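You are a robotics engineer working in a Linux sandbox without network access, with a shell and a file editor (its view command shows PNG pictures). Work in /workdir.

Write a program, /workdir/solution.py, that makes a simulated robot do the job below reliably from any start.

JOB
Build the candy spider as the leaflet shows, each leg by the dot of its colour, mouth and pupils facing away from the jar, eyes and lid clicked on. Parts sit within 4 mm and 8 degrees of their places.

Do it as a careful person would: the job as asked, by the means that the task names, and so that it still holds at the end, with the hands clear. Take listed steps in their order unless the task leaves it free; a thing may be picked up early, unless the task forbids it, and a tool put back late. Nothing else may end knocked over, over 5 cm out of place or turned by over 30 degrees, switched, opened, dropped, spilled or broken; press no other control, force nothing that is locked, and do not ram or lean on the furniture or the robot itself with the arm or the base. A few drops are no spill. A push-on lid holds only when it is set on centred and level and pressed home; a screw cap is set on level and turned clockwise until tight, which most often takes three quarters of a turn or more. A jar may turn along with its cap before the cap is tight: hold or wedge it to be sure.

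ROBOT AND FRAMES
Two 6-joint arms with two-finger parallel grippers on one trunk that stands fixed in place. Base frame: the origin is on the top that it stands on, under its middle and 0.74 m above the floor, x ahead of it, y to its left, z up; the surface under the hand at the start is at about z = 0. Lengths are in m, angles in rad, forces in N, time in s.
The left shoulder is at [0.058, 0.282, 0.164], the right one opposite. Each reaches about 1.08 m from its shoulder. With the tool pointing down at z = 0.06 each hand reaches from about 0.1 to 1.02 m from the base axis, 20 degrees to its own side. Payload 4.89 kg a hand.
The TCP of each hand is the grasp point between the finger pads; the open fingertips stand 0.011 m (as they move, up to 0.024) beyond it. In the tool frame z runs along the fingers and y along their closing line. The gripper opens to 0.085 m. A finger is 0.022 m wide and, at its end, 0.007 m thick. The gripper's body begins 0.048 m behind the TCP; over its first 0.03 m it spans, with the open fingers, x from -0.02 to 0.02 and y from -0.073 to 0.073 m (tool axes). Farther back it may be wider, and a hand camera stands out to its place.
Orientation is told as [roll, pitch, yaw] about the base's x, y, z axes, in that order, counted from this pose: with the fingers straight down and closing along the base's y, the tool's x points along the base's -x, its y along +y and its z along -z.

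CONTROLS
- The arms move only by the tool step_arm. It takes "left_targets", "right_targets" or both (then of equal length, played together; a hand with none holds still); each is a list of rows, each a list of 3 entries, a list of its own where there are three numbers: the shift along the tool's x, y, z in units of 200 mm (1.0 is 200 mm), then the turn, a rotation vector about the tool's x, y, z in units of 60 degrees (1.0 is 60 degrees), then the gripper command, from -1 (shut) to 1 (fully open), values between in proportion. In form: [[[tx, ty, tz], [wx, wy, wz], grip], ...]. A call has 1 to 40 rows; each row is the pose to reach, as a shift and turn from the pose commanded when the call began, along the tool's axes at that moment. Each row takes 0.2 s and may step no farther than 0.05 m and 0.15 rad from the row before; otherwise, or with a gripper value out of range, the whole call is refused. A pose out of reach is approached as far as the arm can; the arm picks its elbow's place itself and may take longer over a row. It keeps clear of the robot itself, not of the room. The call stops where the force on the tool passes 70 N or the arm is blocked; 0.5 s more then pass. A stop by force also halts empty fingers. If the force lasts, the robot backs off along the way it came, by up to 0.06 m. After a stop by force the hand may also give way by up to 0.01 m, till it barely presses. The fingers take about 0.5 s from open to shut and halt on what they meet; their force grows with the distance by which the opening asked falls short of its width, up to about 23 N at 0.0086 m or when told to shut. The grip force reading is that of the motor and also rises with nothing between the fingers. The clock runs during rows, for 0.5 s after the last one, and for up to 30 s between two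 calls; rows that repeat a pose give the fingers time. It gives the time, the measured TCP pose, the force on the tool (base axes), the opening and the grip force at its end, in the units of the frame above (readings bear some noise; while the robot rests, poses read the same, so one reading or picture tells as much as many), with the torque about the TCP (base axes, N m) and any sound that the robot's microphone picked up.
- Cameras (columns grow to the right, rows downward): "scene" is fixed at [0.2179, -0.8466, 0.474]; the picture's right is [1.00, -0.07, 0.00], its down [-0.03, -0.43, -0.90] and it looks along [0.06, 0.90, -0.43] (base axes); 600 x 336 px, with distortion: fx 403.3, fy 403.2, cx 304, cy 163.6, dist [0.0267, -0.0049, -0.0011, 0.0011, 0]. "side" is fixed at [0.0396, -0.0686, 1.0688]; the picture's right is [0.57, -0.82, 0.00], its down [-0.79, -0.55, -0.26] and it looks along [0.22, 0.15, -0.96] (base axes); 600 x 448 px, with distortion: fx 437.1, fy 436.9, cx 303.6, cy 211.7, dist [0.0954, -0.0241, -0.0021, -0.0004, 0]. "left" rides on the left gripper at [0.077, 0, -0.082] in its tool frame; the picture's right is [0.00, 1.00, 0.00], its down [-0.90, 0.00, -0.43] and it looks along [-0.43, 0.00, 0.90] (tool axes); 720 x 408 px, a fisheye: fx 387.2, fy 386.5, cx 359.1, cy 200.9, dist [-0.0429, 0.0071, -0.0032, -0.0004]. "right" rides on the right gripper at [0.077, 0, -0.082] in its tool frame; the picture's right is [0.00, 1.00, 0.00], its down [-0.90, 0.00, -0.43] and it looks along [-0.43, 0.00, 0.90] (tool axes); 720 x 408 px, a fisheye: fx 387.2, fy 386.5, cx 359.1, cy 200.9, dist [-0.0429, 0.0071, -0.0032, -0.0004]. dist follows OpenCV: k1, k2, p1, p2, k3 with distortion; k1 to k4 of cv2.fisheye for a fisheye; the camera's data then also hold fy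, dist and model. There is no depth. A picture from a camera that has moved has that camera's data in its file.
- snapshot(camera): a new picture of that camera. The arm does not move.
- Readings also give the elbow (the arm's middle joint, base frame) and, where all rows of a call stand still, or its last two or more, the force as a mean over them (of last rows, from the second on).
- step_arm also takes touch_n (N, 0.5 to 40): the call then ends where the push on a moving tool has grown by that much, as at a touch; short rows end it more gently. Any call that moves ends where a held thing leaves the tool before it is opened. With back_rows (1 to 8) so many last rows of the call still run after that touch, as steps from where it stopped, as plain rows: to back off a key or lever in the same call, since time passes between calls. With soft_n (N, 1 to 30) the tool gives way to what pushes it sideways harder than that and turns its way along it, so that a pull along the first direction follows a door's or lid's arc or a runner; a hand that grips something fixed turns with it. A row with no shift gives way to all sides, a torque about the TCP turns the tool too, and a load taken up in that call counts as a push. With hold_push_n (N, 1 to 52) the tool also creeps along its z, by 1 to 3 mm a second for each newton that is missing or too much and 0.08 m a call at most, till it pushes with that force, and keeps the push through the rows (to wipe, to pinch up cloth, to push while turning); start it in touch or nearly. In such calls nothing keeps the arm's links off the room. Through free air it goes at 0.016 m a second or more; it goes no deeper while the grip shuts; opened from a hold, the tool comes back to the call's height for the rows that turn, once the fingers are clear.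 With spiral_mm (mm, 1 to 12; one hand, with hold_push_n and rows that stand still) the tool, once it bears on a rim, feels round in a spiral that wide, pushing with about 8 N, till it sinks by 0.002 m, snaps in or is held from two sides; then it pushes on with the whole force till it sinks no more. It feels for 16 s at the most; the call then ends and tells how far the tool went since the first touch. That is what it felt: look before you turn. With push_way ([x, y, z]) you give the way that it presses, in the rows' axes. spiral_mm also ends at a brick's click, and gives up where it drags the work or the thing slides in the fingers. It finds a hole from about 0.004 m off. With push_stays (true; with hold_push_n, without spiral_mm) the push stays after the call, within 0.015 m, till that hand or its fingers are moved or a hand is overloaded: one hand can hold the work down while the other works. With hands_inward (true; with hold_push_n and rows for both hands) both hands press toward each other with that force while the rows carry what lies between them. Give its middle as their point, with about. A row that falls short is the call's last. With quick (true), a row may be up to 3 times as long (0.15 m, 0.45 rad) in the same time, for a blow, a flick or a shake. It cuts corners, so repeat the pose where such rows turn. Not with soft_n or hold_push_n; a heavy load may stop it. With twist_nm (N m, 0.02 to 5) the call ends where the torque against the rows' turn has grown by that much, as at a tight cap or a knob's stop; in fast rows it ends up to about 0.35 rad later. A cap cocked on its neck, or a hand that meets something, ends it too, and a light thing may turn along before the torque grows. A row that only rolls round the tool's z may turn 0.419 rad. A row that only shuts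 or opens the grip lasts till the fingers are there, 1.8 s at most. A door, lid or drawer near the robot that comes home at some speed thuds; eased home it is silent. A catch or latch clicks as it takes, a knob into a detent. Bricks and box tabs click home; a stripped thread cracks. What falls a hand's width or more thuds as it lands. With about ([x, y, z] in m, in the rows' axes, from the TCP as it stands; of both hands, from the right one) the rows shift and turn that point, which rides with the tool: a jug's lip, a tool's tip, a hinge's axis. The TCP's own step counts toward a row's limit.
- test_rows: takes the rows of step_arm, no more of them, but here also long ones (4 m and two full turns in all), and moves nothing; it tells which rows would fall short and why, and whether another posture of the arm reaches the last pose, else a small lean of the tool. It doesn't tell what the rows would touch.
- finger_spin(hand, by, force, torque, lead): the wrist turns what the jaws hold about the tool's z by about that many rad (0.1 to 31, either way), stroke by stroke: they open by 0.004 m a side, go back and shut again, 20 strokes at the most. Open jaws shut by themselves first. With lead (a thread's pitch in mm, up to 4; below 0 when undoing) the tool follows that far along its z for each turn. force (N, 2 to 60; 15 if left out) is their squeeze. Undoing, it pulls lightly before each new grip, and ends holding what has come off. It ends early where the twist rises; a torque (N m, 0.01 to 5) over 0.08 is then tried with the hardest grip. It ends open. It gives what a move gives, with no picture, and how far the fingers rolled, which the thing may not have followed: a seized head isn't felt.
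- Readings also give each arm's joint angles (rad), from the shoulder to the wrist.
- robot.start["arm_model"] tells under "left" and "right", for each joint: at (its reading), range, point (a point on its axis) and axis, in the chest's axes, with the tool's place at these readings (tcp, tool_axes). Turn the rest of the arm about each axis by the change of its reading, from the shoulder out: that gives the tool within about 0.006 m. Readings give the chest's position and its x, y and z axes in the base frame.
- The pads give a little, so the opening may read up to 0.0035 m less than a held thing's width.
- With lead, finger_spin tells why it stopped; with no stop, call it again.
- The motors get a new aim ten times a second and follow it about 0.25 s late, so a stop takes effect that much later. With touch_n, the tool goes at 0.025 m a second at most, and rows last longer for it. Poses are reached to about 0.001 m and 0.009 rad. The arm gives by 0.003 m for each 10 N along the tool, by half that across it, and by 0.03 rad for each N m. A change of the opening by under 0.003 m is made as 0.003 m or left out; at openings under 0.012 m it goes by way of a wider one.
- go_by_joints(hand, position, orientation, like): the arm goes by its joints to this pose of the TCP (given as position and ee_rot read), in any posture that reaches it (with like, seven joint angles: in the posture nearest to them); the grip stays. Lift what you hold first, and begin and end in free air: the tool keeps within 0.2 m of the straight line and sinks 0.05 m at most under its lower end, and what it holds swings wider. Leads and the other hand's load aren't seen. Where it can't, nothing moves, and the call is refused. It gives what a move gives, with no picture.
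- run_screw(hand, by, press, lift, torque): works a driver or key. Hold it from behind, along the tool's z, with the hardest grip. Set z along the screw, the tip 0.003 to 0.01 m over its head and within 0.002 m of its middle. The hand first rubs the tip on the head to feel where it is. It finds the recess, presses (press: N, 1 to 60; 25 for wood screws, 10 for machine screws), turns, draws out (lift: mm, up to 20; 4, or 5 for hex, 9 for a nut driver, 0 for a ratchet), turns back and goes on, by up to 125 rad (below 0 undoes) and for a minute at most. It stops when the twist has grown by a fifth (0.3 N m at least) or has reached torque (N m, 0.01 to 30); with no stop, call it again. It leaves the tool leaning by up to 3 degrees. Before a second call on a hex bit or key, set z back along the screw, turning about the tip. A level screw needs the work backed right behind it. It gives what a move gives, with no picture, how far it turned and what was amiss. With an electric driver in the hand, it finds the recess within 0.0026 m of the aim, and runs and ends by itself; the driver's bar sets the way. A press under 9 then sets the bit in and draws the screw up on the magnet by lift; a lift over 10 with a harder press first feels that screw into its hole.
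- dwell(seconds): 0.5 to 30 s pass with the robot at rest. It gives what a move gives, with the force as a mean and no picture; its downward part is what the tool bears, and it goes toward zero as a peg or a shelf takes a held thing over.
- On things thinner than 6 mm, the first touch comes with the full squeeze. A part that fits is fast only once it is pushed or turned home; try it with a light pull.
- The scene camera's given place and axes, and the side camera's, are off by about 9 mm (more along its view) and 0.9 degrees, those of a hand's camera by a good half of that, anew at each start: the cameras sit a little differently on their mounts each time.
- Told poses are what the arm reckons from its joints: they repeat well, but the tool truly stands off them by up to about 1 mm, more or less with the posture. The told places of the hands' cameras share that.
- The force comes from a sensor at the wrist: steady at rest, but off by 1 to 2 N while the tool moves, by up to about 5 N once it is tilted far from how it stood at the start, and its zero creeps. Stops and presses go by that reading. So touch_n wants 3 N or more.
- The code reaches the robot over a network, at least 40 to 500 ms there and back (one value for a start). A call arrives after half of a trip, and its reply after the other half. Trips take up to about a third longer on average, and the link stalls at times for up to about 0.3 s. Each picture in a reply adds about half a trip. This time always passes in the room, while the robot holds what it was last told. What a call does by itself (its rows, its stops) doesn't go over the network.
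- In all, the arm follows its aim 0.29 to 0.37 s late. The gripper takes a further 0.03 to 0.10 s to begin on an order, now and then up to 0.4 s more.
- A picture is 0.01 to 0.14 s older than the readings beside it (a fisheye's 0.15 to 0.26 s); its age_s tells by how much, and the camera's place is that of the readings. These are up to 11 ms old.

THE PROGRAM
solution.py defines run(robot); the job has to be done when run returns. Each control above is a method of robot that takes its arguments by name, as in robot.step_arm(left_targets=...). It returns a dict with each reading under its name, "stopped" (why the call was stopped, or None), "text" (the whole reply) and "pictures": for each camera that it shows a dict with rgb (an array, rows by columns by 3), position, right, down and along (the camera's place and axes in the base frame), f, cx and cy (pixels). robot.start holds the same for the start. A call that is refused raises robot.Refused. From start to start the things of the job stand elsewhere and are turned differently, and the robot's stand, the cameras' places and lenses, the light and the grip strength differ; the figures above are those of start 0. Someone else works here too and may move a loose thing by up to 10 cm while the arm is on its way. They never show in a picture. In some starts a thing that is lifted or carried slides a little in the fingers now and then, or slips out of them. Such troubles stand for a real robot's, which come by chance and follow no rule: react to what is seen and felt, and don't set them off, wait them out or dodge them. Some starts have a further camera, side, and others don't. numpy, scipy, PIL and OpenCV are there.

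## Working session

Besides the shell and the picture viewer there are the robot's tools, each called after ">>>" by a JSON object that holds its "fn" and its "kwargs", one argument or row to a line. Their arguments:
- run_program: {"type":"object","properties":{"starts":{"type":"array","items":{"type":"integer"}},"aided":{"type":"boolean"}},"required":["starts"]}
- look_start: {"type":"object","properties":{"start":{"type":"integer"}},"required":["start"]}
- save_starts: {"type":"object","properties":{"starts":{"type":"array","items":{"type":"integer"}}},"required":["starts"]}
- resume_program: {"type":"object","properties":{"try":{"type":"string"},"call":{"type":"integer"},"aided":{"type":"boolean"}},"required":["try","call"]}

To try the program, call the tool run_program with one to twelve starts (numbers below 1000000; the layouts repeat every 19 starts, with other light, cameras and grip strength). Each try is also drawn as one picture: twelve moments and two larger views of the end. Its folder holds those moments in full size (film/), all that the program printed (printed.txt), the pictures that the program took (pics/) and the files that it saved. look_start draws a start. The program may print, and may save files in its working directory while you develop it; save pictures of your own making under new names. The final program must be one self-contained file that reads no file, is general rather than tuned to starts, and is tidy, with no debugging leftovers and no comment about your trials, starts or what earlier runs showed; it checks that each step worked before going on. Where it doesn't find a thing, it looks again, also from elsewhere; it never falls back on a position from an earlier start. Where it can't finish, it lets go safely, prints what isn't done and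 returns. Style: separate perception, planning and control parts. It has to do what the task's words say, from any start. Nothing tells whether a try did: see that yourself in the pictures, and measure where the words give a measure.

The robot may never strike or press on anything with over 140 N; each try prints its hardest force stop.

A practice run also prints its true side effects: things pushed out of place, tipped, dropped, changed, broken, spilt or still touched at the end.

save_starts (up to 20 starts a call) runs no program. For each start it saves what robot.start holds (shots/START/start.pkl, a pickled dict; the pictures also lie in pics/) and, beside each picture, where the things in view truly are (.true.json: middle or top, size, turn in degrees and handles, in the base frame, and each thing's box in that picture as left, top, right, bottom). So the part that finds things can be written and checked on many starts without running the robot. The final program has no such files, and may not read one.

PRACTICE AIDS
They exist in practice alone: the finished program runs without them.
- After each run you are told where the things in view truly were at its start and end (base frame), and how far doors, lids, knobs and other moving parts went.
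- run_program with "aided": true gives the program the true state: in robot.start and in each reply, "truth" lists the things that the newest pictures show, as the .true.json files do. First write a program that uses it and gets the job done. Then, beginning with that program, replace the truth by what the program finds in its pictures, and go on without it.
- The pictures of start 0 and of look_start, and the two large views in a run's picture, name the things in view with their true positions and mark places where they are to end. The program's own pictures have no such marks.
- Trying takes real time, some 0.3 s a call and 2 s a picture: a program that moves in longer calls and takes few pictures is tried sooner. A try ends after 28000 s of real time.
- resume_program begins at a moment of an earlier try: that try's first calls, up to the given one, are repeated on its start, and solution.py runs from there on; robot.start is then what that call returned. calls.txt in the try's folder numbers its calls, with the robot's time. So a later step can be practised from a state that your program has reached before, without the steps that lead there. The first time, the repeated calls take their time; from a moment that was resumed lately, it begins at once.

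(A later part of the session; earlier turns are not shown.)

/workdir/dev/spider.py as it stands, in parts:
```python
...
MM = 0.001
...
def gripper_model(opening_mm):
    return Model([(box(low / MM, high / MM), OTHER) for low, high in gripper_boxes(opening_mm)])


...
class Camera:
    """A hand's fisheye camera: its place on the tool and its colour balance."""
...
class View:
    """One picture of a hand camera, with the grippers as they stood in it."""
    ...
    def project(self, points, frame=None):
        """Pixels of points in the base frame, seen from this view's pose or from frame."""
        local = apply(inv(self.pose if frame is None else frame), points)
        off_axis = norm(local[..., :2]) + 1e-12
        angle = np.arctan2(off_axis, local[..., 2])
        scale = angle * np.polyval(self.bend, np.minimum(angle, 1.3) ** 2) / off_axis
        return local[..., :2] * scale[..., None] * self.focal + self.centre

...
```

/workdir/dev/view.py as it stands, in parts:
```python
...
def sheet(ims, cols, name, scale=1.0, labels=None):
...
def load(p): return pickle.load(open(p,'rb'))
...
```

>>> {"fn": "run_program", "kwargs": {
  "starts": [0,8,13,15,16,12,3,5,9],
  "aided": true
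}}

```text
start 0: the program ran to its end; ended at 316 s after 108 calls; force stops 0; side effects: none; picture: runs/013_start0/film.png
truly, at the start (base frame, m): spider body middle [0.318, -0.01, 0.017], turned -90.0 degrees; long spider leg middle [0.214, 0.22, 0.051], turned 90.0 degrees; short spider leg middle [0.214, -0.23, 0.044], turned -90.0 degrees; short spider leg middle [0.274, -0.23, 0.044], turned -90.0 degrees; long spider leg middle [0.274, 0.22, 0.051], turned 90.0 degrees; long spider leg middle [0.334, 0.22, 0.051], turned 90.0 degrees; short spider leg middle [0.334, -0.23, 0.044], turned -90.0 degrees; short spider leg middle [0.394, -0.23, 0.044], turned -90.0 degrees; long spider leg middle [0.394, 0.22, 0.051], turned 90.0 degrees; spider head middle [0.078, 0.231, 0.034], turned 85.0 degrees; globe jar middle [0.473, -0.291, 0.044], turned 74.0 degrees; googly eye middle [0.307, 0.376, 0.017], turned 139.0 degrees; googly eye middle [0.42, 0.363, 0.017], turned 137.0 degrees; cobweb lid middle [0.269, -0.36, 0.014], turned -90.0 degrees; candy spider leaflet middle [0.594, -0.01, 0.133], turned -90.0 degrees; spider board middle [0.324, -0.01, 0.014], turned -90.0 degrees
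truly, at the end (base frame, m): spider body middle [0.318, -0.01, 0.017], turned -90.0 degrees; long spider leg middle [0.214, 0.22, 0.051], turned 90.0 degrees; short spider leg middle [0.214, -0.23, 0.044], turned -90.0 degrees; short spider leg middle [0.274, -0.23, 0.044], turned -90.0 degrees; long spider leg middle [0.274, 0.22, 0.051], turned 90.0 degrees; long spider leg middle [0.334, 0.22, 0.051], turned 90.0 degrees; short spider leg middle [0.334, -0.23, 0.044], turned -90.0 degrees; short spider leg middle [0.394, -0.23, 0.044], turned -90.0 degrees; long spider leg middle [0.394, 0.22, 0.051], turned 90.0 degrees; spider head middle [0.078, 0.231, 0.034], turned 85.0 degrees; globe jar middle [0.473, -0.291, 0.044], turned 74.0 degrees; googly eye middle [0.307, 0.376, 0.017], turned 139.0 degrees; googly eye middle [0.42, 0.363, 0.017], turned 137.0 degrees; cobweb lid middle [0.269, -0.36, 0.014], turned -90.0 degrees
14 things

start 8: the program ran to its end; ended at 237 s after 107 calls; force stops 0; side effects: none; picture: runs/013_start8/film.png
truly, at the start (base frame, m): spider body middle [0.368, -0.01, 0.017], turned -90.0 degrees; long spider leg middle [0.264, 0.22, 0.051], turned 90.0 degrees; short spider leg middle [0.264, -0.23, 0.044], turned -90.0 degrees; short spider leg middle [0.324, -0.23, 0.044], turned -90.0 degrees; long spider leg middle [0.324, 0.22, 0.051], turned 90.0 degrees; long spider leg middle [0.384, 0.22, 0.051], turned 90.0 degrees; short spider leg middle [0.384, -0.23, 0.044], turned -90.0 degrees; short spider leg middle [0.444, -0.23, 0.044], turned -90.0 degrees; long spider leg middle [0.444, 0.22, 0.051], turned 90.0 degrees; spider head middle [0.225, 0.395, 0.04], turned -137.0 degrees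; globe jar middle [0.483, -0.412, 0.044], turned 6.0 degrees; googly eye middle [0.412, 0.416, 0.017], turned -179.0 degrees; googly eye middle [0.493, 0.477, 0.011], turned -156.0 degrees; cobweb lid middle [0.284, -0.345, 0.014], turned -90.0 degrees; candy spider leaflet middle [0.646, -0.05, 0.133], turned -90.0 degrees; spider board middle [0.374, -0.01, 0.014], turned -90.0 degrees
truly, at the end (base frame, m): spider body middle [0.368, -0.01, 0.017], turned -90.0 degrees; long spider leg middle [0.264, 0.22, 0.051], turned 90.0 degrees; short spider leg middle [0.264, -0.23, 0.044], turned -90.0 degrees; short spider leg middle [0.324, -0.23, 0.044], turned -90.0 degrees; long spider leg middle [0.324, 0.22, 0.051], turned 90.0 degrees; long spider leg middle [0.384, 0.22, 0.051], turned 90.0 degrees; short spider leg middle [0.384, -0.23, 0.044], turned -90.0 degrees; short spider leg middle [0.444, -0.23, 0.044], turned -90.0 degrees; long spider leg middle [0.444, 0.22, 0.051], turned 90.0 degrees; spider head middle [0.225, 0.395, 0.04], turned -137.0 degrees; globe jar middle [0.483, -0.412, 0.044], turned 6.0 degrees; googly eye middle [0.412, 0.416, 0.017], turned -179.0 degrees; googly eye middle [0.493, 0.477, 0.011], turned -156.0 degrees; cobweb lid middle [0.284, -0.345, 0.014], turned -90.0 degrees
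14 things

start 13: the program ran to its end; ended at 272 s after 108 calls; force stops 0; side effects: none; picture: runs/013_start13/film.png
truly, at the start (base frame, m): spider body middle [0.369, -0.11, 0.017], turned -90.0 degrees; long spider leg middle [0.264, 0.12, 0.051], turned 90.0 degrees; short spider leg middle [0.264, -0.33, 0.044], turned -90.0 degrees; short spider leg middle [0.324, -0.33, 0.044], turned -90.0 degrees; long spider leg middle [0.324, 0.12, 0.051], turned 90.0 degrees; long spider leg middle [0.384, 0.12, 0.051], turned 90.0 degrees; short spider leg middle [0.384, -0.33, 0.044], turned -90.0 degrees; short spider leg middle [0.444, -0.33, 0.044], turned -90.0 degrees; long spider leg middle [0.444, 0.12, 0.051], turned 90.0 degrees; spider head middle [0.222, 0.243, 0.04], turned 162.0 degrees; globe jar middle [0.487, -0.487, 0.044], turned 149.0 degrees; googly eye middle [0.387, 0.225, 0.017], turned 165.0 degrees; googly eye middle [0.444, 0.382, 0.011], turned -170.0 degrees; cobweb lid middle [0.288, -0.495, 0.014], turned 5.0 degrees; candy spider leaflet middle [0.644, -0.11, 0.133], turned -90.0 degrees; spider board middle [0.374, -0.11, 0.014], turned -90.0 degrees
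truly, at the end (base frame, m): spider body middle [0.369, -0.11, 0.017], turned -90.0 degrees; long spider leg middle [0.264, 0.12, 0.051], turned 90.0 degrees; short spider leg middle [0.264, -0.33, 0.044], turned -90.0 degrees; short spider leg middle [0.324, -0.33, 0.044], turned -90.0 degrees; long spider leg middle [0.324, 0.12, 0.051], turned 90.0 degrees; long spider leg middle [0.384, 0.12, 0.051], turned 90.0 degrees; short spider leg middle [0.384, -0.33, 0.044], turned -90.0 degrees; short spider leg middle [0.444, -0.33, 0.044], turned -90.0 degrees; long spider leg middle [0.444, 0.12, 0.051], turned 90.0 degrees; spider head middle [0.222, 0.243, 0.04], turned 162.0 degrees; globe jar middle [0.487, -0.487, 0.044], turned 149.0 degrees; googly eye middle [0.387, 0.225, 0.017], turned 165.0 degrees; googly eye middle [0.444, 0.382, 0.011], turned -170.0 degrees; cobweb lid middle [0.288, -0.495, 0.014], turned 5.0 degrees
14 things
the left hand fell short of its aim [0.216 0.037 0.091]
the left hand fell short of its aim [0.315 0.048 0.105]

start 15: the program ran to its end; ended at 278 s after 109 calls; force stops 0; side effects: none; picture: runs/013_start15/film.png
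truly, at the start (base frame, m): spider body middle [0.368, -0.01, 0.017], turned -90.0 degrees; long spider leg middle [0.264, 0.22, 0.051], turned 90.0 degrees; short spider leg middle [0.264, -0.23, 0.044], turned -90.0 degrees; short spider leg middle [0.324, -0.23, 0.044], turned -90.0 degrees; long spider leg middle [0.324, 0.22, 0.051], turned 90.0 degrees; long spider leg middle [0.384, 0.22, 0.051], turned 90.0 degrees; short spider leg middle [0.384, -0.23, 0.044], turned -90.0 degrees; short spider leg middle [0.444, -0.23, 0.044], turned -90.0 degrees; long spider leg middle [0.444, 0.22, 0.051], turned 90.0 degrees; spider head middle [0.175, 0.281, 0.034], turned 92.0 degrees; globe jar middle [0.448, -0.382, 0.044], turned -36.0 degrees; googly eye middle [0.355, 0.298, 0.017], turned 19.0 degrees; googly eye middle [0.511, 0.27, 0.017], turned -159.0 degrees; cobweb lid middle [0.301, -0.445, 0.013], turned -176.0 degrees; candy spider leaflet middle [0.644, -0.01, 0.133], turned -90.0 degrees; spider board middle [0.374, -0.01, 0.014], turned -90.0 degrees
truly, at the end (base frame, m): spider body middle [0.368, -0.01, 0.017], turned -90.0 degrees; long spider leg middle [0.264, 0.22, 0.051], turned 90.0 degrees; short spider leg middle [0.264, -0.23, 0.044], turned -90.0 degrees; short spider leg middle [0.324, -0.23, 0.044], turned -90.0 degrees; long spider leg middle [0.324, 0.22, 0.051], turned 90.0 degrees; long spider leg middle [0.384, 0.22, 0.051], turned 90.0 degrees; short spider leg middle [0.384, -0.23, 0.044], turned -90.0 degrees; short spider leg middle [0.444, -0.23, 0.044], turned -90.0 degrees; long spider leg middle [0.444, 0.22, 0.051], turned 90.0 degrees; spider head middle [0.175, 0.281, 0.034], turned 92.0 degrees; globe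 jar middle [0.448, -0.382, 0.044], turned -36.0 degrees; googly eye middle [0.355, 0.298, 0.017], turned 19.0 degrees; googly eye middle [0.511, 0.27, 0.017], turned -159.0 degrees; cobweb lid middle [0.301, -0.445, 0.013], turned -176.0 degrees
14 things

start 16: the program ran to its end; ended at 265 s after 107 calls; force stops 0; side effects: none; picture: runs/013_start16/film.png
truly, at the start (base frame, m): spider body middle [0.318, -0.01, 0.017], turned -90.0 degrees; long spider leg middle [0.214, 0.22, 0.051], turned 90.0 degrees; short spider leg middle [0.214, -0.23, 0.044], turned -90.0 degrees; short spider leg middle [0.274, -0.23, 0.044], turned -90.0 degrees; long spider leg middle [0.274, 0.22, 0.051], turned 90.0 degrees; long spider leg middle [0.334, 0.22, 0.051], turned 90.0 degrees; short spider leg middle [0.334, -0.23, 0.044], turned -90.0 degrees; short spider leg middle [0.394, -0.23, 0.044], turned -90.0 degrees; long spider leg middle [0.394, 0.22, 0.051], turned 90.0 degrees; spider head middle [0.056, 0.231, 0.034], turned -9.0 degrees; globe jar middle [0.448, -0.248, 0.044], turned -9.0 degrees; googly eye middle [0.301, 0.431, 0.011], turned 50.0 degrees; googly eye middle [0.405, 0.393, 0.017], turned -14.0 degrees; cobweb lid middle [0.26, -0.314, 0.014], turned -81.0 degrees; candy spider leaflet middle [0.594, -0.01, 0.133], turned -90.0 degrees; spider board middle [0.324, -0.01, 0.014], turned -90.0 degrees
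truly, at the end (base frame, m): spider body middle [0.318, -0.01, 0.017], turned -90.0 degrees; long spider leg middle [0.214, 0.22, 0.051], turned 90.0 degrees; short spider leg middle [0.214, -0.23, 0.044], turned -90.0 degrees; short spider leg middle [0.274, -0.23, 0.044], turned -90.0 degrees; long spider leg middle [0.274, 0.22, 0.051], turned 90.0 degrees; long spider leg middle [0.334, 0.22, 0.051], turned 90.0 degrees; short spider leg middle [0.334, -0.23, 0.044], turned -90.0 degrees; short spider leg middle [0.394, -0.23, 0.044], turned -90.0 degrees; long spider leg middle [0.394, 0.22, 0.051], turned 90.0 degrees; spider head middle [0.056, 0.231, 0.034], turned -9.0 degrees; globe jar middle [0.448, -0.248, 0.044], turned -9.0 degrees; googly eye middle [0.301, 0.431, 0.011], turned 50.0 degrees; googly eye middle [0.405, 0.393, 0.017], turned -14.0 degrees; cobweb lid middle [0.26, -0.314, 0.014], turned -81.0 degrees
14 things

start 12: the program ran to its end; ended at 292 s after 113 calls; force stops 0; side effects: none; picture: runs/013_start12/film.png
truly, at the start (base frame, m): spider body middle [0.319, -0.11, 0.017], turned -90.0 degrees; long spider leg middle [0.214, 0.12, 0.051], turned 90.0 degrees; short spider leg middle [0.214, -0.33, 0.044], turned -90.0 degrees; short spider leg middle [0.274, -0.33, 0.044], turned -90.0 degrees; long spider leg middle [0.274, 0.12, 0.051], turned 90.0 degrees; long spider leg middle [0.334, 0.12, 0.051], turned 90.0 degrees; short spider leg middle [0.334, -0.33, 0.044], turned -90.0 degrees; short spider leg middle [0.394, -0.33, 0.044], turned -90.0 degrees; long spider leg middle [0.394, 0.12, 0.051], turned 90.0 degrees; spider head middle [0.097, 0.155, 0.034], turned -65.0 degrees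; globe jar middle [0.431, -0.509, 0.044], turned 172.0 degrees; googly eye middle [0.332, 0.206, 0.017], turned 30.0 degrees; googly eye middle [0.37, 0.26, 0.017], turned -179.0 degrees; cobweb lid middle [0.275, -0.481, 0.014], turned 32.0 degrees; candy spider leaflet middle [0.594, -0.11, 0.133], turned -90.0 degrees; spider board middle [0.324, -0.11, 0.014], turned -90.0 degrees
truly, at the end (base frame, m): spider body middle [0.319, -0.11, 0.017], turned -90.0 degrees; long spider leg middle [0.214, 0.12, 0.051], turned 90.0 degrees; short spider leg middle [0.214, -0.33, 0.044], turned -90.0 degrees; short spider leg middle [0.274, -0.33, 0.044], turned -90.0 degrees; long spider leg middle [0.274, 0.12, 0.051], turned 90.0 degrees; long spider leg middle [0.334, 0.12, 0.051], turned 90.0 degrees; short spider leg middle [0.334, -0.33, 0.044], turned -90.0 degrees; short spider leg middle [0.394, -0.33, 0.044], turned -90.0 degrees; long spider leg middle [0.394, 0.12, 0.051], turned 90.0 degrees; spider head middle [0.097, 0.155, 0.034], turned -65.0 degrees; globe jar middle [0.431, -0.509, 0.044], turned 172.0 degrees; googly eye middle [0.332, 0.206, 0.017], turned 30.0 degrees; googly eye middle [0.37, 0.26, 0.017], turned -179.0 degrees; cobweb lid middle [0.275, -0.481, 0.014], turned 32.0 degrees
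14 things

start 3: the program ran to its end; ended at 244 s after 105 calls; force stops 0; side effects: none; picture: runs/013_start3/film.png
truly, at the start (base frame, m): spider body middle [0.318, -0.06, 0.017], turned -90.0 degrees; long spider leg middle [0.214, 0.17, 0.051], turned 90.0 degrees; short spider leg middle [0.214, -0.28, 0.044], turned -90.0 degrees; short spider leg middle [0.274, -0.28, 0.044], turned -90.0 degrees; long spider leg middle [0.274, 0.17, 0.051], turned 90.0 degrees; long spider leg middle [0.334, 0.17, 0.051], turned 90.0 degrees; short spider leg middle [0.334, -0.28, 0.044], turned -90.0 degrees; short spider leg middle [0.394, -0.28, 0.044], turned -90.0 degrees; long spider leg middle [0.394, 0.17, 0.051], turned 90.0 degrees; spider head middle [0.153, 0.25, 0.034], turned -41.0 degrees; globe jar middle [0.415, -0.442, 0.044], turned -108.0 degrees; googly eye middle [0.344, 0.342, 0.017], turned 132.0 degrees; googly eye middle [0.457, 0.323, 0.017], turned -97.0 degrees; cobweb lid middle [0.265, -0.436, 0.014], turned 14.0 degrees; candy spider leaflet middle [0.594, -0.06, 0.133], turned -90.0 degrees; spider board middle [0.324, -0.06, 0.014], turned -90.0 degrees
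truly, at the end (base frame, m): spider body middle [0.318, -0.06, 0.017], turned -90.0 degrees; long spider leg middle [0.214, 0.17, 0.051], turned 90.0 degrees; short spider leg middle [0.214, -0.28, 0.044], turned -90.0 degrees; short spider leg middle [0.274, -0.28, 0.044], turned -90.0 degrees; long spider leg middle [0.274, 0.17, 0.051], turned 90.0 degrees; long spider leg middle [0.334, 0.17, 0.051], turned 90.0 degrees; short spider leg middle [0.334, -0.28, 0.044], turned -90.0 degrees; short spider leg middle [0.394, -0.28, 0.044], turned -90.0 degrees; long spider leg middle [0.394, 0.17, 0.051], turned 90.0 degrees; spider head middle [0.153, 0.25, 0.034], turned -41.0 degrees; globe jar middle [0.415, -0.442, 0.044], turned -108.0 degrees; googly eye middle [0.344, 0.342, 0.017], turned 132.0 degrees; googly eye middle [0.457, 0.323, 0.017], turned -97.0 degrees; cobweb lid middle [0.265, -0.436, 0.014], turned 14.0 degrees
14 things

start 5: the program ran to its end; ended at 265 s after 106 calls; force stops 0; side effects: none; picture: runs/013_start5/film.png
truly, at the start (base frame, m): spider body middle [0.318, -0.06, 0.017], turned -90.0 degrees; long spider leg middle [0.214, 0.17, 0.051], turned 90.0 degrees; short spider leg middle [0.214, -0.28, 0.044], turned -90.0 degrees; short spider leg middle [0.274, -0.28, 0.044], turned -90.0 degrees; long spider leg middle [0.274, 0.17, 0.051], turned 90.0 degrees; long spider leg middle [0.334, 0.17, 0.051], turned 90.0 degrees; short spider leg middle [0.334, -0.28, 0.044], turned -90.0 degrees; short spider leg middle [0.394, -0.28, 0.044], turned -90.0 degrees; long spider leg middle [0.394, 0.17, 0.051], turned 90.0 degrees; spider head middle [0.202, 0.322, 0.04], turned -100.0 degrees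; globe jar middle [0.445, -0.439, 0.044], turned -103.0 degrees; googly eye middle [0.305, 0.306, 0.017], turned -117.0 degrees; googly eye middle [0.387, 0.363, 0.017], turned 51.0 degrees; cobweb lid middle [0.286, -0.484, 0.014], turned -9.0 degrees; candy spider leaflet middle [0.594, -0.06, 0.133], turned -90.0 degrees; spider board middle [0.324, -0.06, 0.014], turned -90.0 degrees
truly, at the end (base frame, m): spider body middle [0.318, -0.06, 0.017], turned -90.0 degrees; long spider leg middle [0.214, 0.17, 0.051], turned 90.0 degrees; short spider leg middle [0.214, -0.28, 0.044], turned -90.0 degrees; short spider leg middle [0.274, -0.28, 0.044], turned -90.0 degrees; long spider leg middle [0.274, 0.17, 0.051], turned 90.0 degrees; long spider leg middle [0.334, 0.17, 0.051], turned 90.0 degrees; short spider leg middle [0.334, -0.28, 0.044], turned -90.0 degrees; short spider leg middle [0.394, -0.28, 0.044], turned -90.0 degrees; long spider leg middle [0.394, 0.17, 0.051], turned 90.0 degrees; spider head middle [0.202, 0.322, 0.04], turned -100.0 degrees; globe jar middle [0.445, -0.439, 0.044], turned -103.0 degrees; googly eye middle [0.305, 0.306, 0.017], turned -117.0 degrees; googly eye middle [0.387, 0.363, 0.017], turned 51.0 degrees; cobweb lid middle [0.286, -0.484, 0.014], turned -9.0 degrees
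14 things

start 9: the program ran to its end; ended at 295 s after 107 calls; force stops 0; side effects: none; picture: runs/013_start9/film.png
truly, at the start (base frame, m): spider body middle [0.368, -0.01, 0.017], turned -90.0 degrees; long spider leg middle [0.264, 0.22, 0.051], turned 90.0 degrees; short spider leg middle [0.264, -0.23, 0.044], turned -90.0 degrees; short spider leg middle [0.324, -0.23, 0.044], turned -90.0 degrees; long spider leg middle [0.324, 0.22, 0.051], turned 90.0 degrees; long spider leg middle [0.384, 0.22, 0.051], turned 90.0 degrees; short spider leg middle [0.384, -0.23, 0.044], turned -90.0 degrees; short spider leg middle [0.444, -0.23, 0.044], turned -90.0 degrees; long spider leg middle [0.444, 0.22, 0.051], turned 90.0 degrees; spider head middle [0.245, 0.356, 0.04], turned -101.0 degrees; globe jar middle [0.467, -0.364, 0.044], turned -111.0 degrees; googly eye middle [0.417, 0.313, 0.017], turned 100.0 degrees; googly eye middle [0.502, 0.251, 0.017], turned 161.0 degrees; cobweb lid middle [0.291, -0.344, 0.014], turned 178.0 degrees; candy spider leaflet middle [0.644, -0.01, 0.133], turned -90.0 degrees; spider board middle [0.374, -0.01, 0.014], turned -90.0 degrees
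truly, at the end (base frame, m): spider body middle [0.368, -0.01, 0.017], turned -90.0 degrees; long spider leg middle [0.264, 0.22, 0.051], turned 90.0 degrees; short spider leg middle [0.264, -0.23, 0.044], turned -90.0 degrees; short spider leg middle [0.324, -0.23, 0.044], turned -90.0 degrees; long spider leg middle [0.324, 0.22, 0.051], turned 90.0 degrees; long spider leg middle [0.384, 0.22, 0.051], turned 90.0 degrees; short spider leg middle [0.384, -0.23, 0.044], turned -90.0 degrees; short spider leg middle [0.444, -0.23, 0.044], turned -90.0 degrees; long spider leg middle [0.444, 0.22, 0.051], turned 90.0 degrees; spider head middle [0.245, 0.356, 0.04], turned -101.0 degrees; globe jar middle [0.467, -0.364, 0.044], turned -111.0 degrees; googly eye middle [0.417, 0.313, 0.017], turned 100.0 degrees; googly eye middle [0.502, 0.251, 0.017], turned 161.0 degrees; cobweb lid middle [0.291, -0.344, 0.014], turned 178.0 degrees
14 things
```

```bash
cd /workdir; for d in runs/013*; do echo $d $(cat $d/printed.txt | tr '\n' ';' | cut -c1-300); done
cat > dev/data.py <<'EOF'
import glob,pickle,sys; sys.path.insert(0,'/workdir/dev')
from spider import *
from view import sheet,grid,gam
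np.set_printoptions(linewidth=200,suppress=True,precision=4)
SETS={int(d.split('start')[1]):d for d in sorted(glob.glob('/workdir/runs/01[23]_start*'))}
def load_views(path):
    cams={'left':Camera(),'right':Camera()}; out=[]
    for e in pickle.load(open(path+'/log.pkl','rb')):
        if 'pic' not in e: continue
        pic=dict(e['pic']); pic['rgb']=cv2.imdecode(pic['rgb'],1)
        v=View(pic,cams[e['side']],e['tool'],[(gripper_model(round(w/MM)),T) for T,w in ((e['tool'],e['width']),e['other'])])
        v.tag,v.side,v.truth,v.entry=e['tag'],e['side'],e['truth'],e; out.append(v)
    return out
EOF
cat > /tmp/a.py <<'EOF'
from data import *
ims=[];lab=[]
for s,d in SETS.items():
    V=load_views(d); o=[v for v in V if v.tag=='over']
    ims+=[o[3 if s%2 else 2].rgb,o[4 if s%2 else 7].rgb]; lab+=[s,s]
sheet(ims,4,'a',0.62,lab)
EOF
PYTHONPATH=dev python /tmp/a.py
```

```text
runs/013_start0 14 things;
runs/013_start12 14 things;
runs/013_start13 14 things;the left hand fell short of its aim [0.216 0.037 0.091];the left hand fell short of its aim [0.315 0.048 0.105];
runs/013_start15 14 things;
runs/013_start16 14 things;
runs/013_start3 14 things;
runs/013_start5 14 things;
runs/013_start8 14 things;
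runs/013_start9 14 things;Traceback (most recent call last):
  File "/tmp/a.py", line 1, in <module>
    from data import *
  File "/workdir/dev/data.py", line 2, in <module>
    from spider import *
  File "/workdir/dev/spider.py", line 11, in <module>
    import cv2
ModuleNotFoundError: No module named 'cv2'
```

View /workdir/v/a.png

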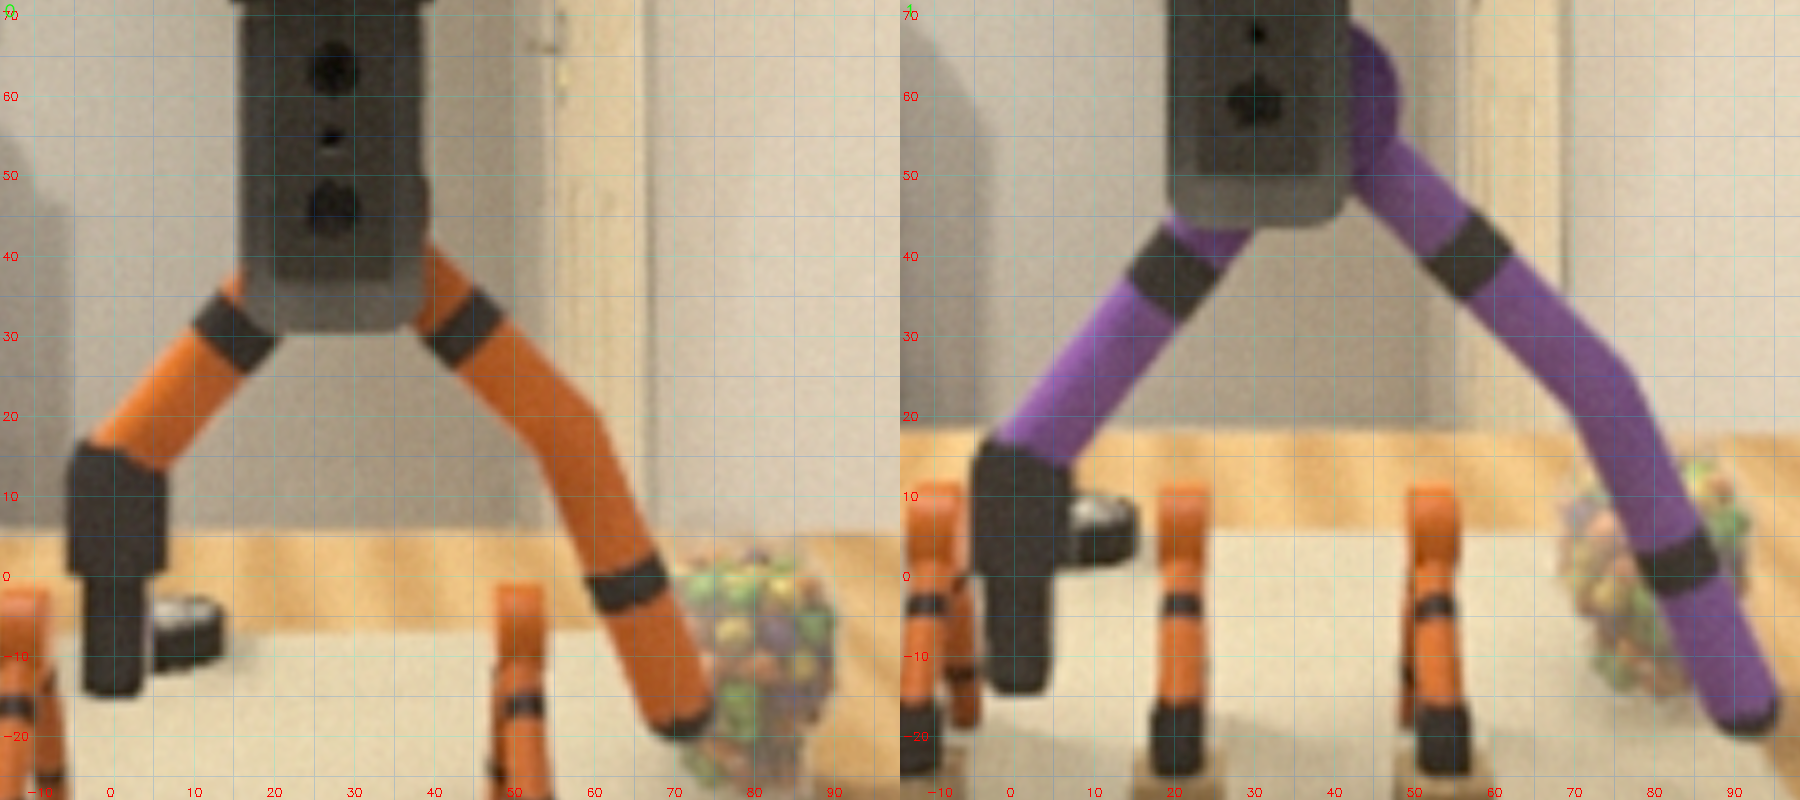

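```bash
cd /workdir; cat > py <<'EOF'
#!/bin/bash
PYTHONPATH=/workdir/dev:$PYTHONPATH exec python "$@"
EOF
chmod +x py; ./py /tmp/a.py
```

```text
(no output)
```

View /workdir/v/a.png

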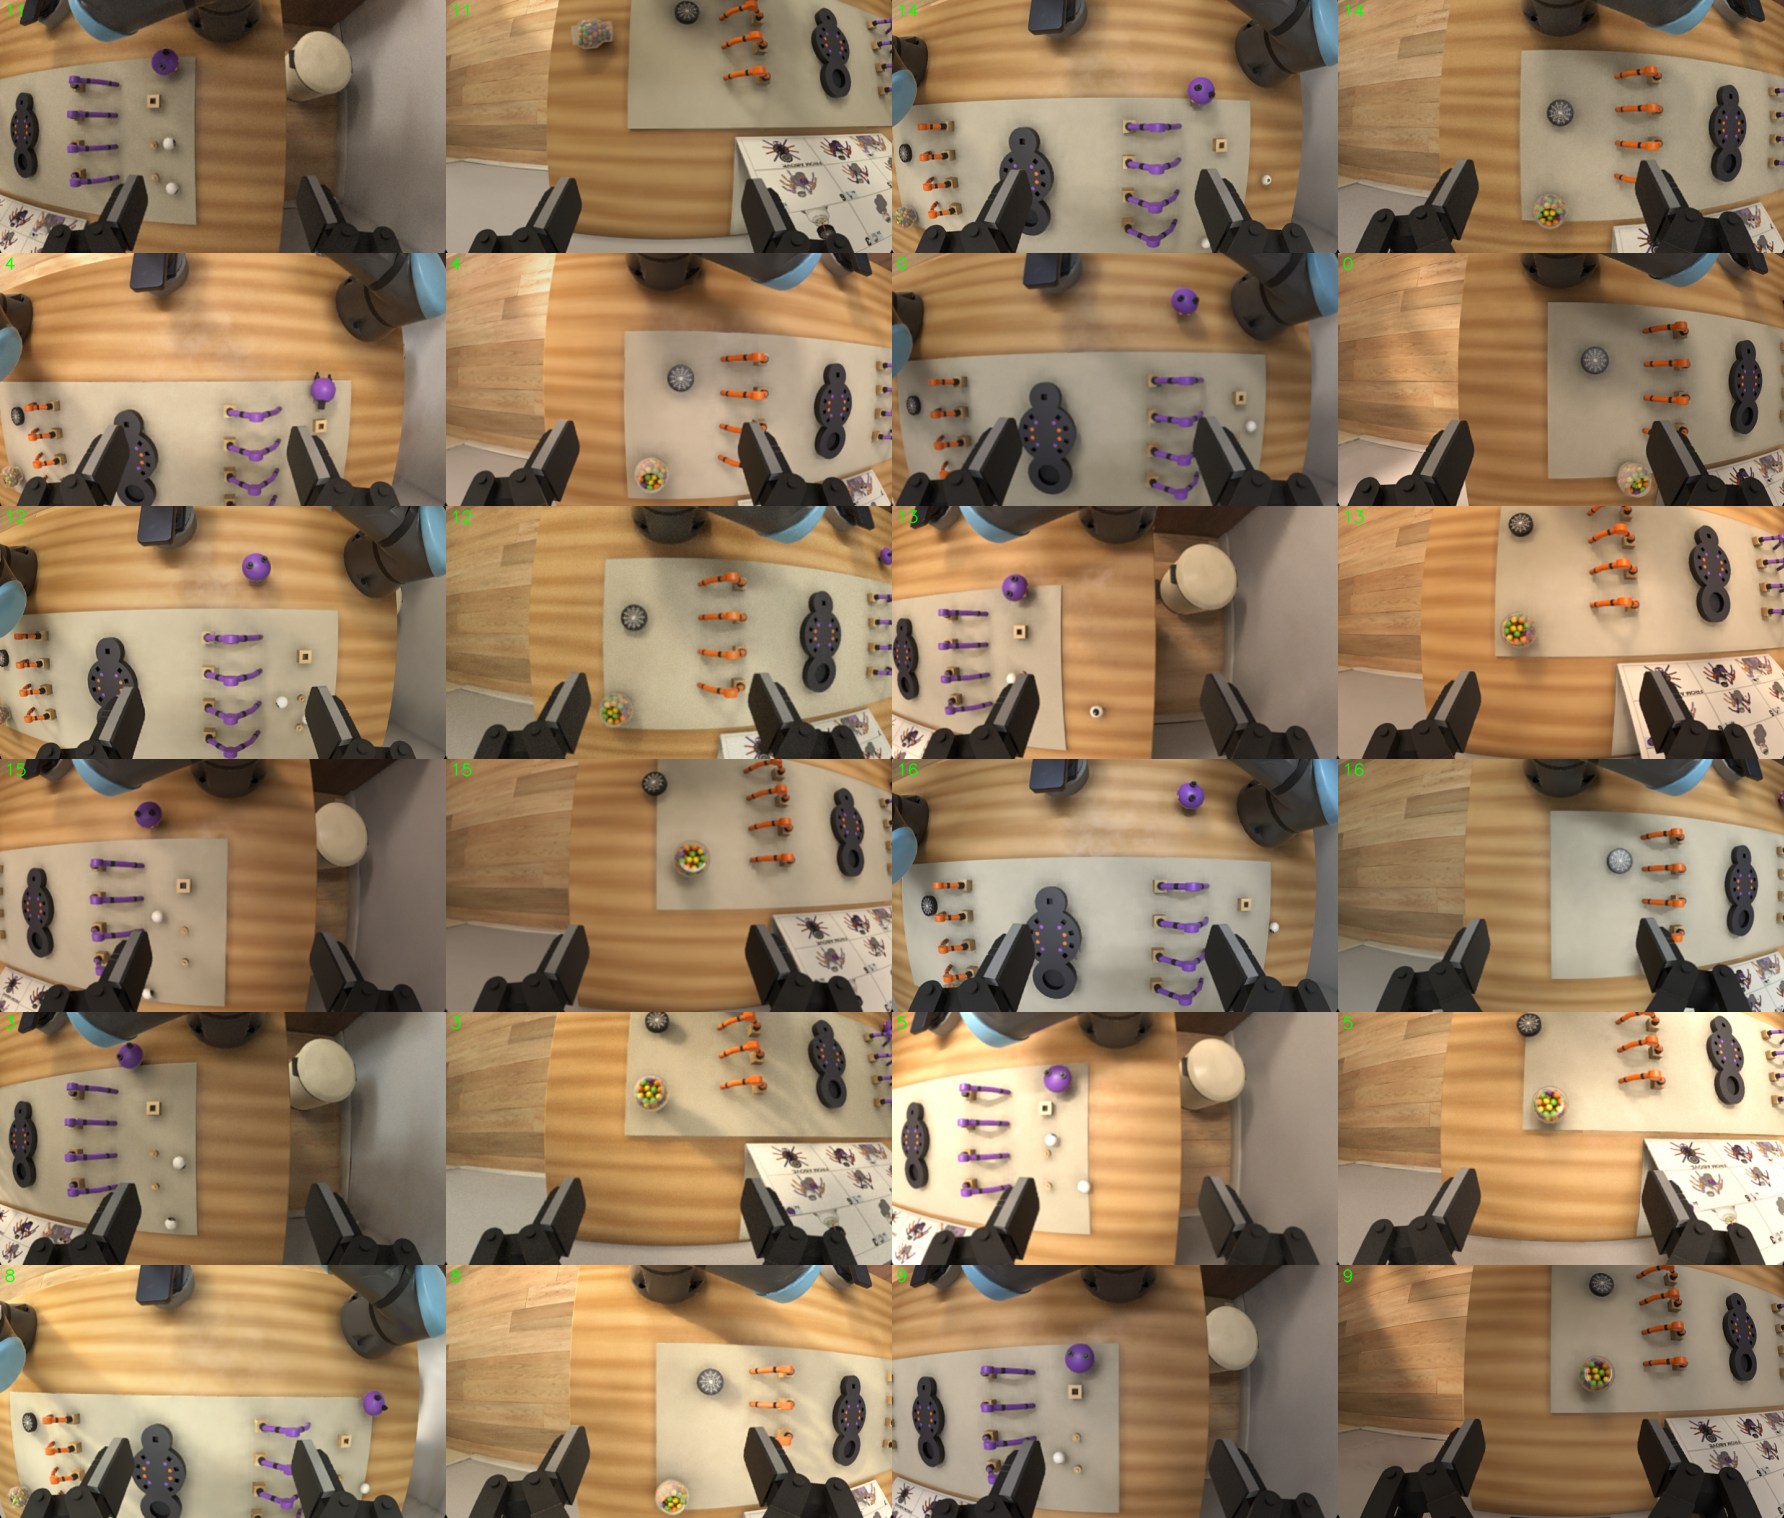

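```bash
cd /workdir; cat > /tmp/a.py <<'EOF'
from data import *
ims=[];lab=[]
def crop(v,r):
    c=v.project(np.array(v.tag[1])).astype(int); im=np.pad(v.rgb,((r,r),(r,r),(0,0)))
    return cv2.resize(im[c[1]:c[1]+2*r,c[0]:c[0]+2*r],(150,150),interpolation=cv2.INTER_AREA if r>75 else cv2.INTER_CUBIC)
for s in (5,8,14,11,4,16,15):
    V=load_views(SETS[s]); e=[crop(v,55) for v in V if v.tag[0]=='eye']
    o=[crop(v,120) for v in V if v.tag[0]=='jar'][:2]+[crop(v,85) for v in V if v.tag[0]=='lid'][:2]
    ims+=(e+[e[0]*0]*8)[:8]+o; lab+=[s]+['']*11
sheet(ims,12,'a',1,lab)
EOF
./py /tmp/a.py
```

```text
(no output)
```

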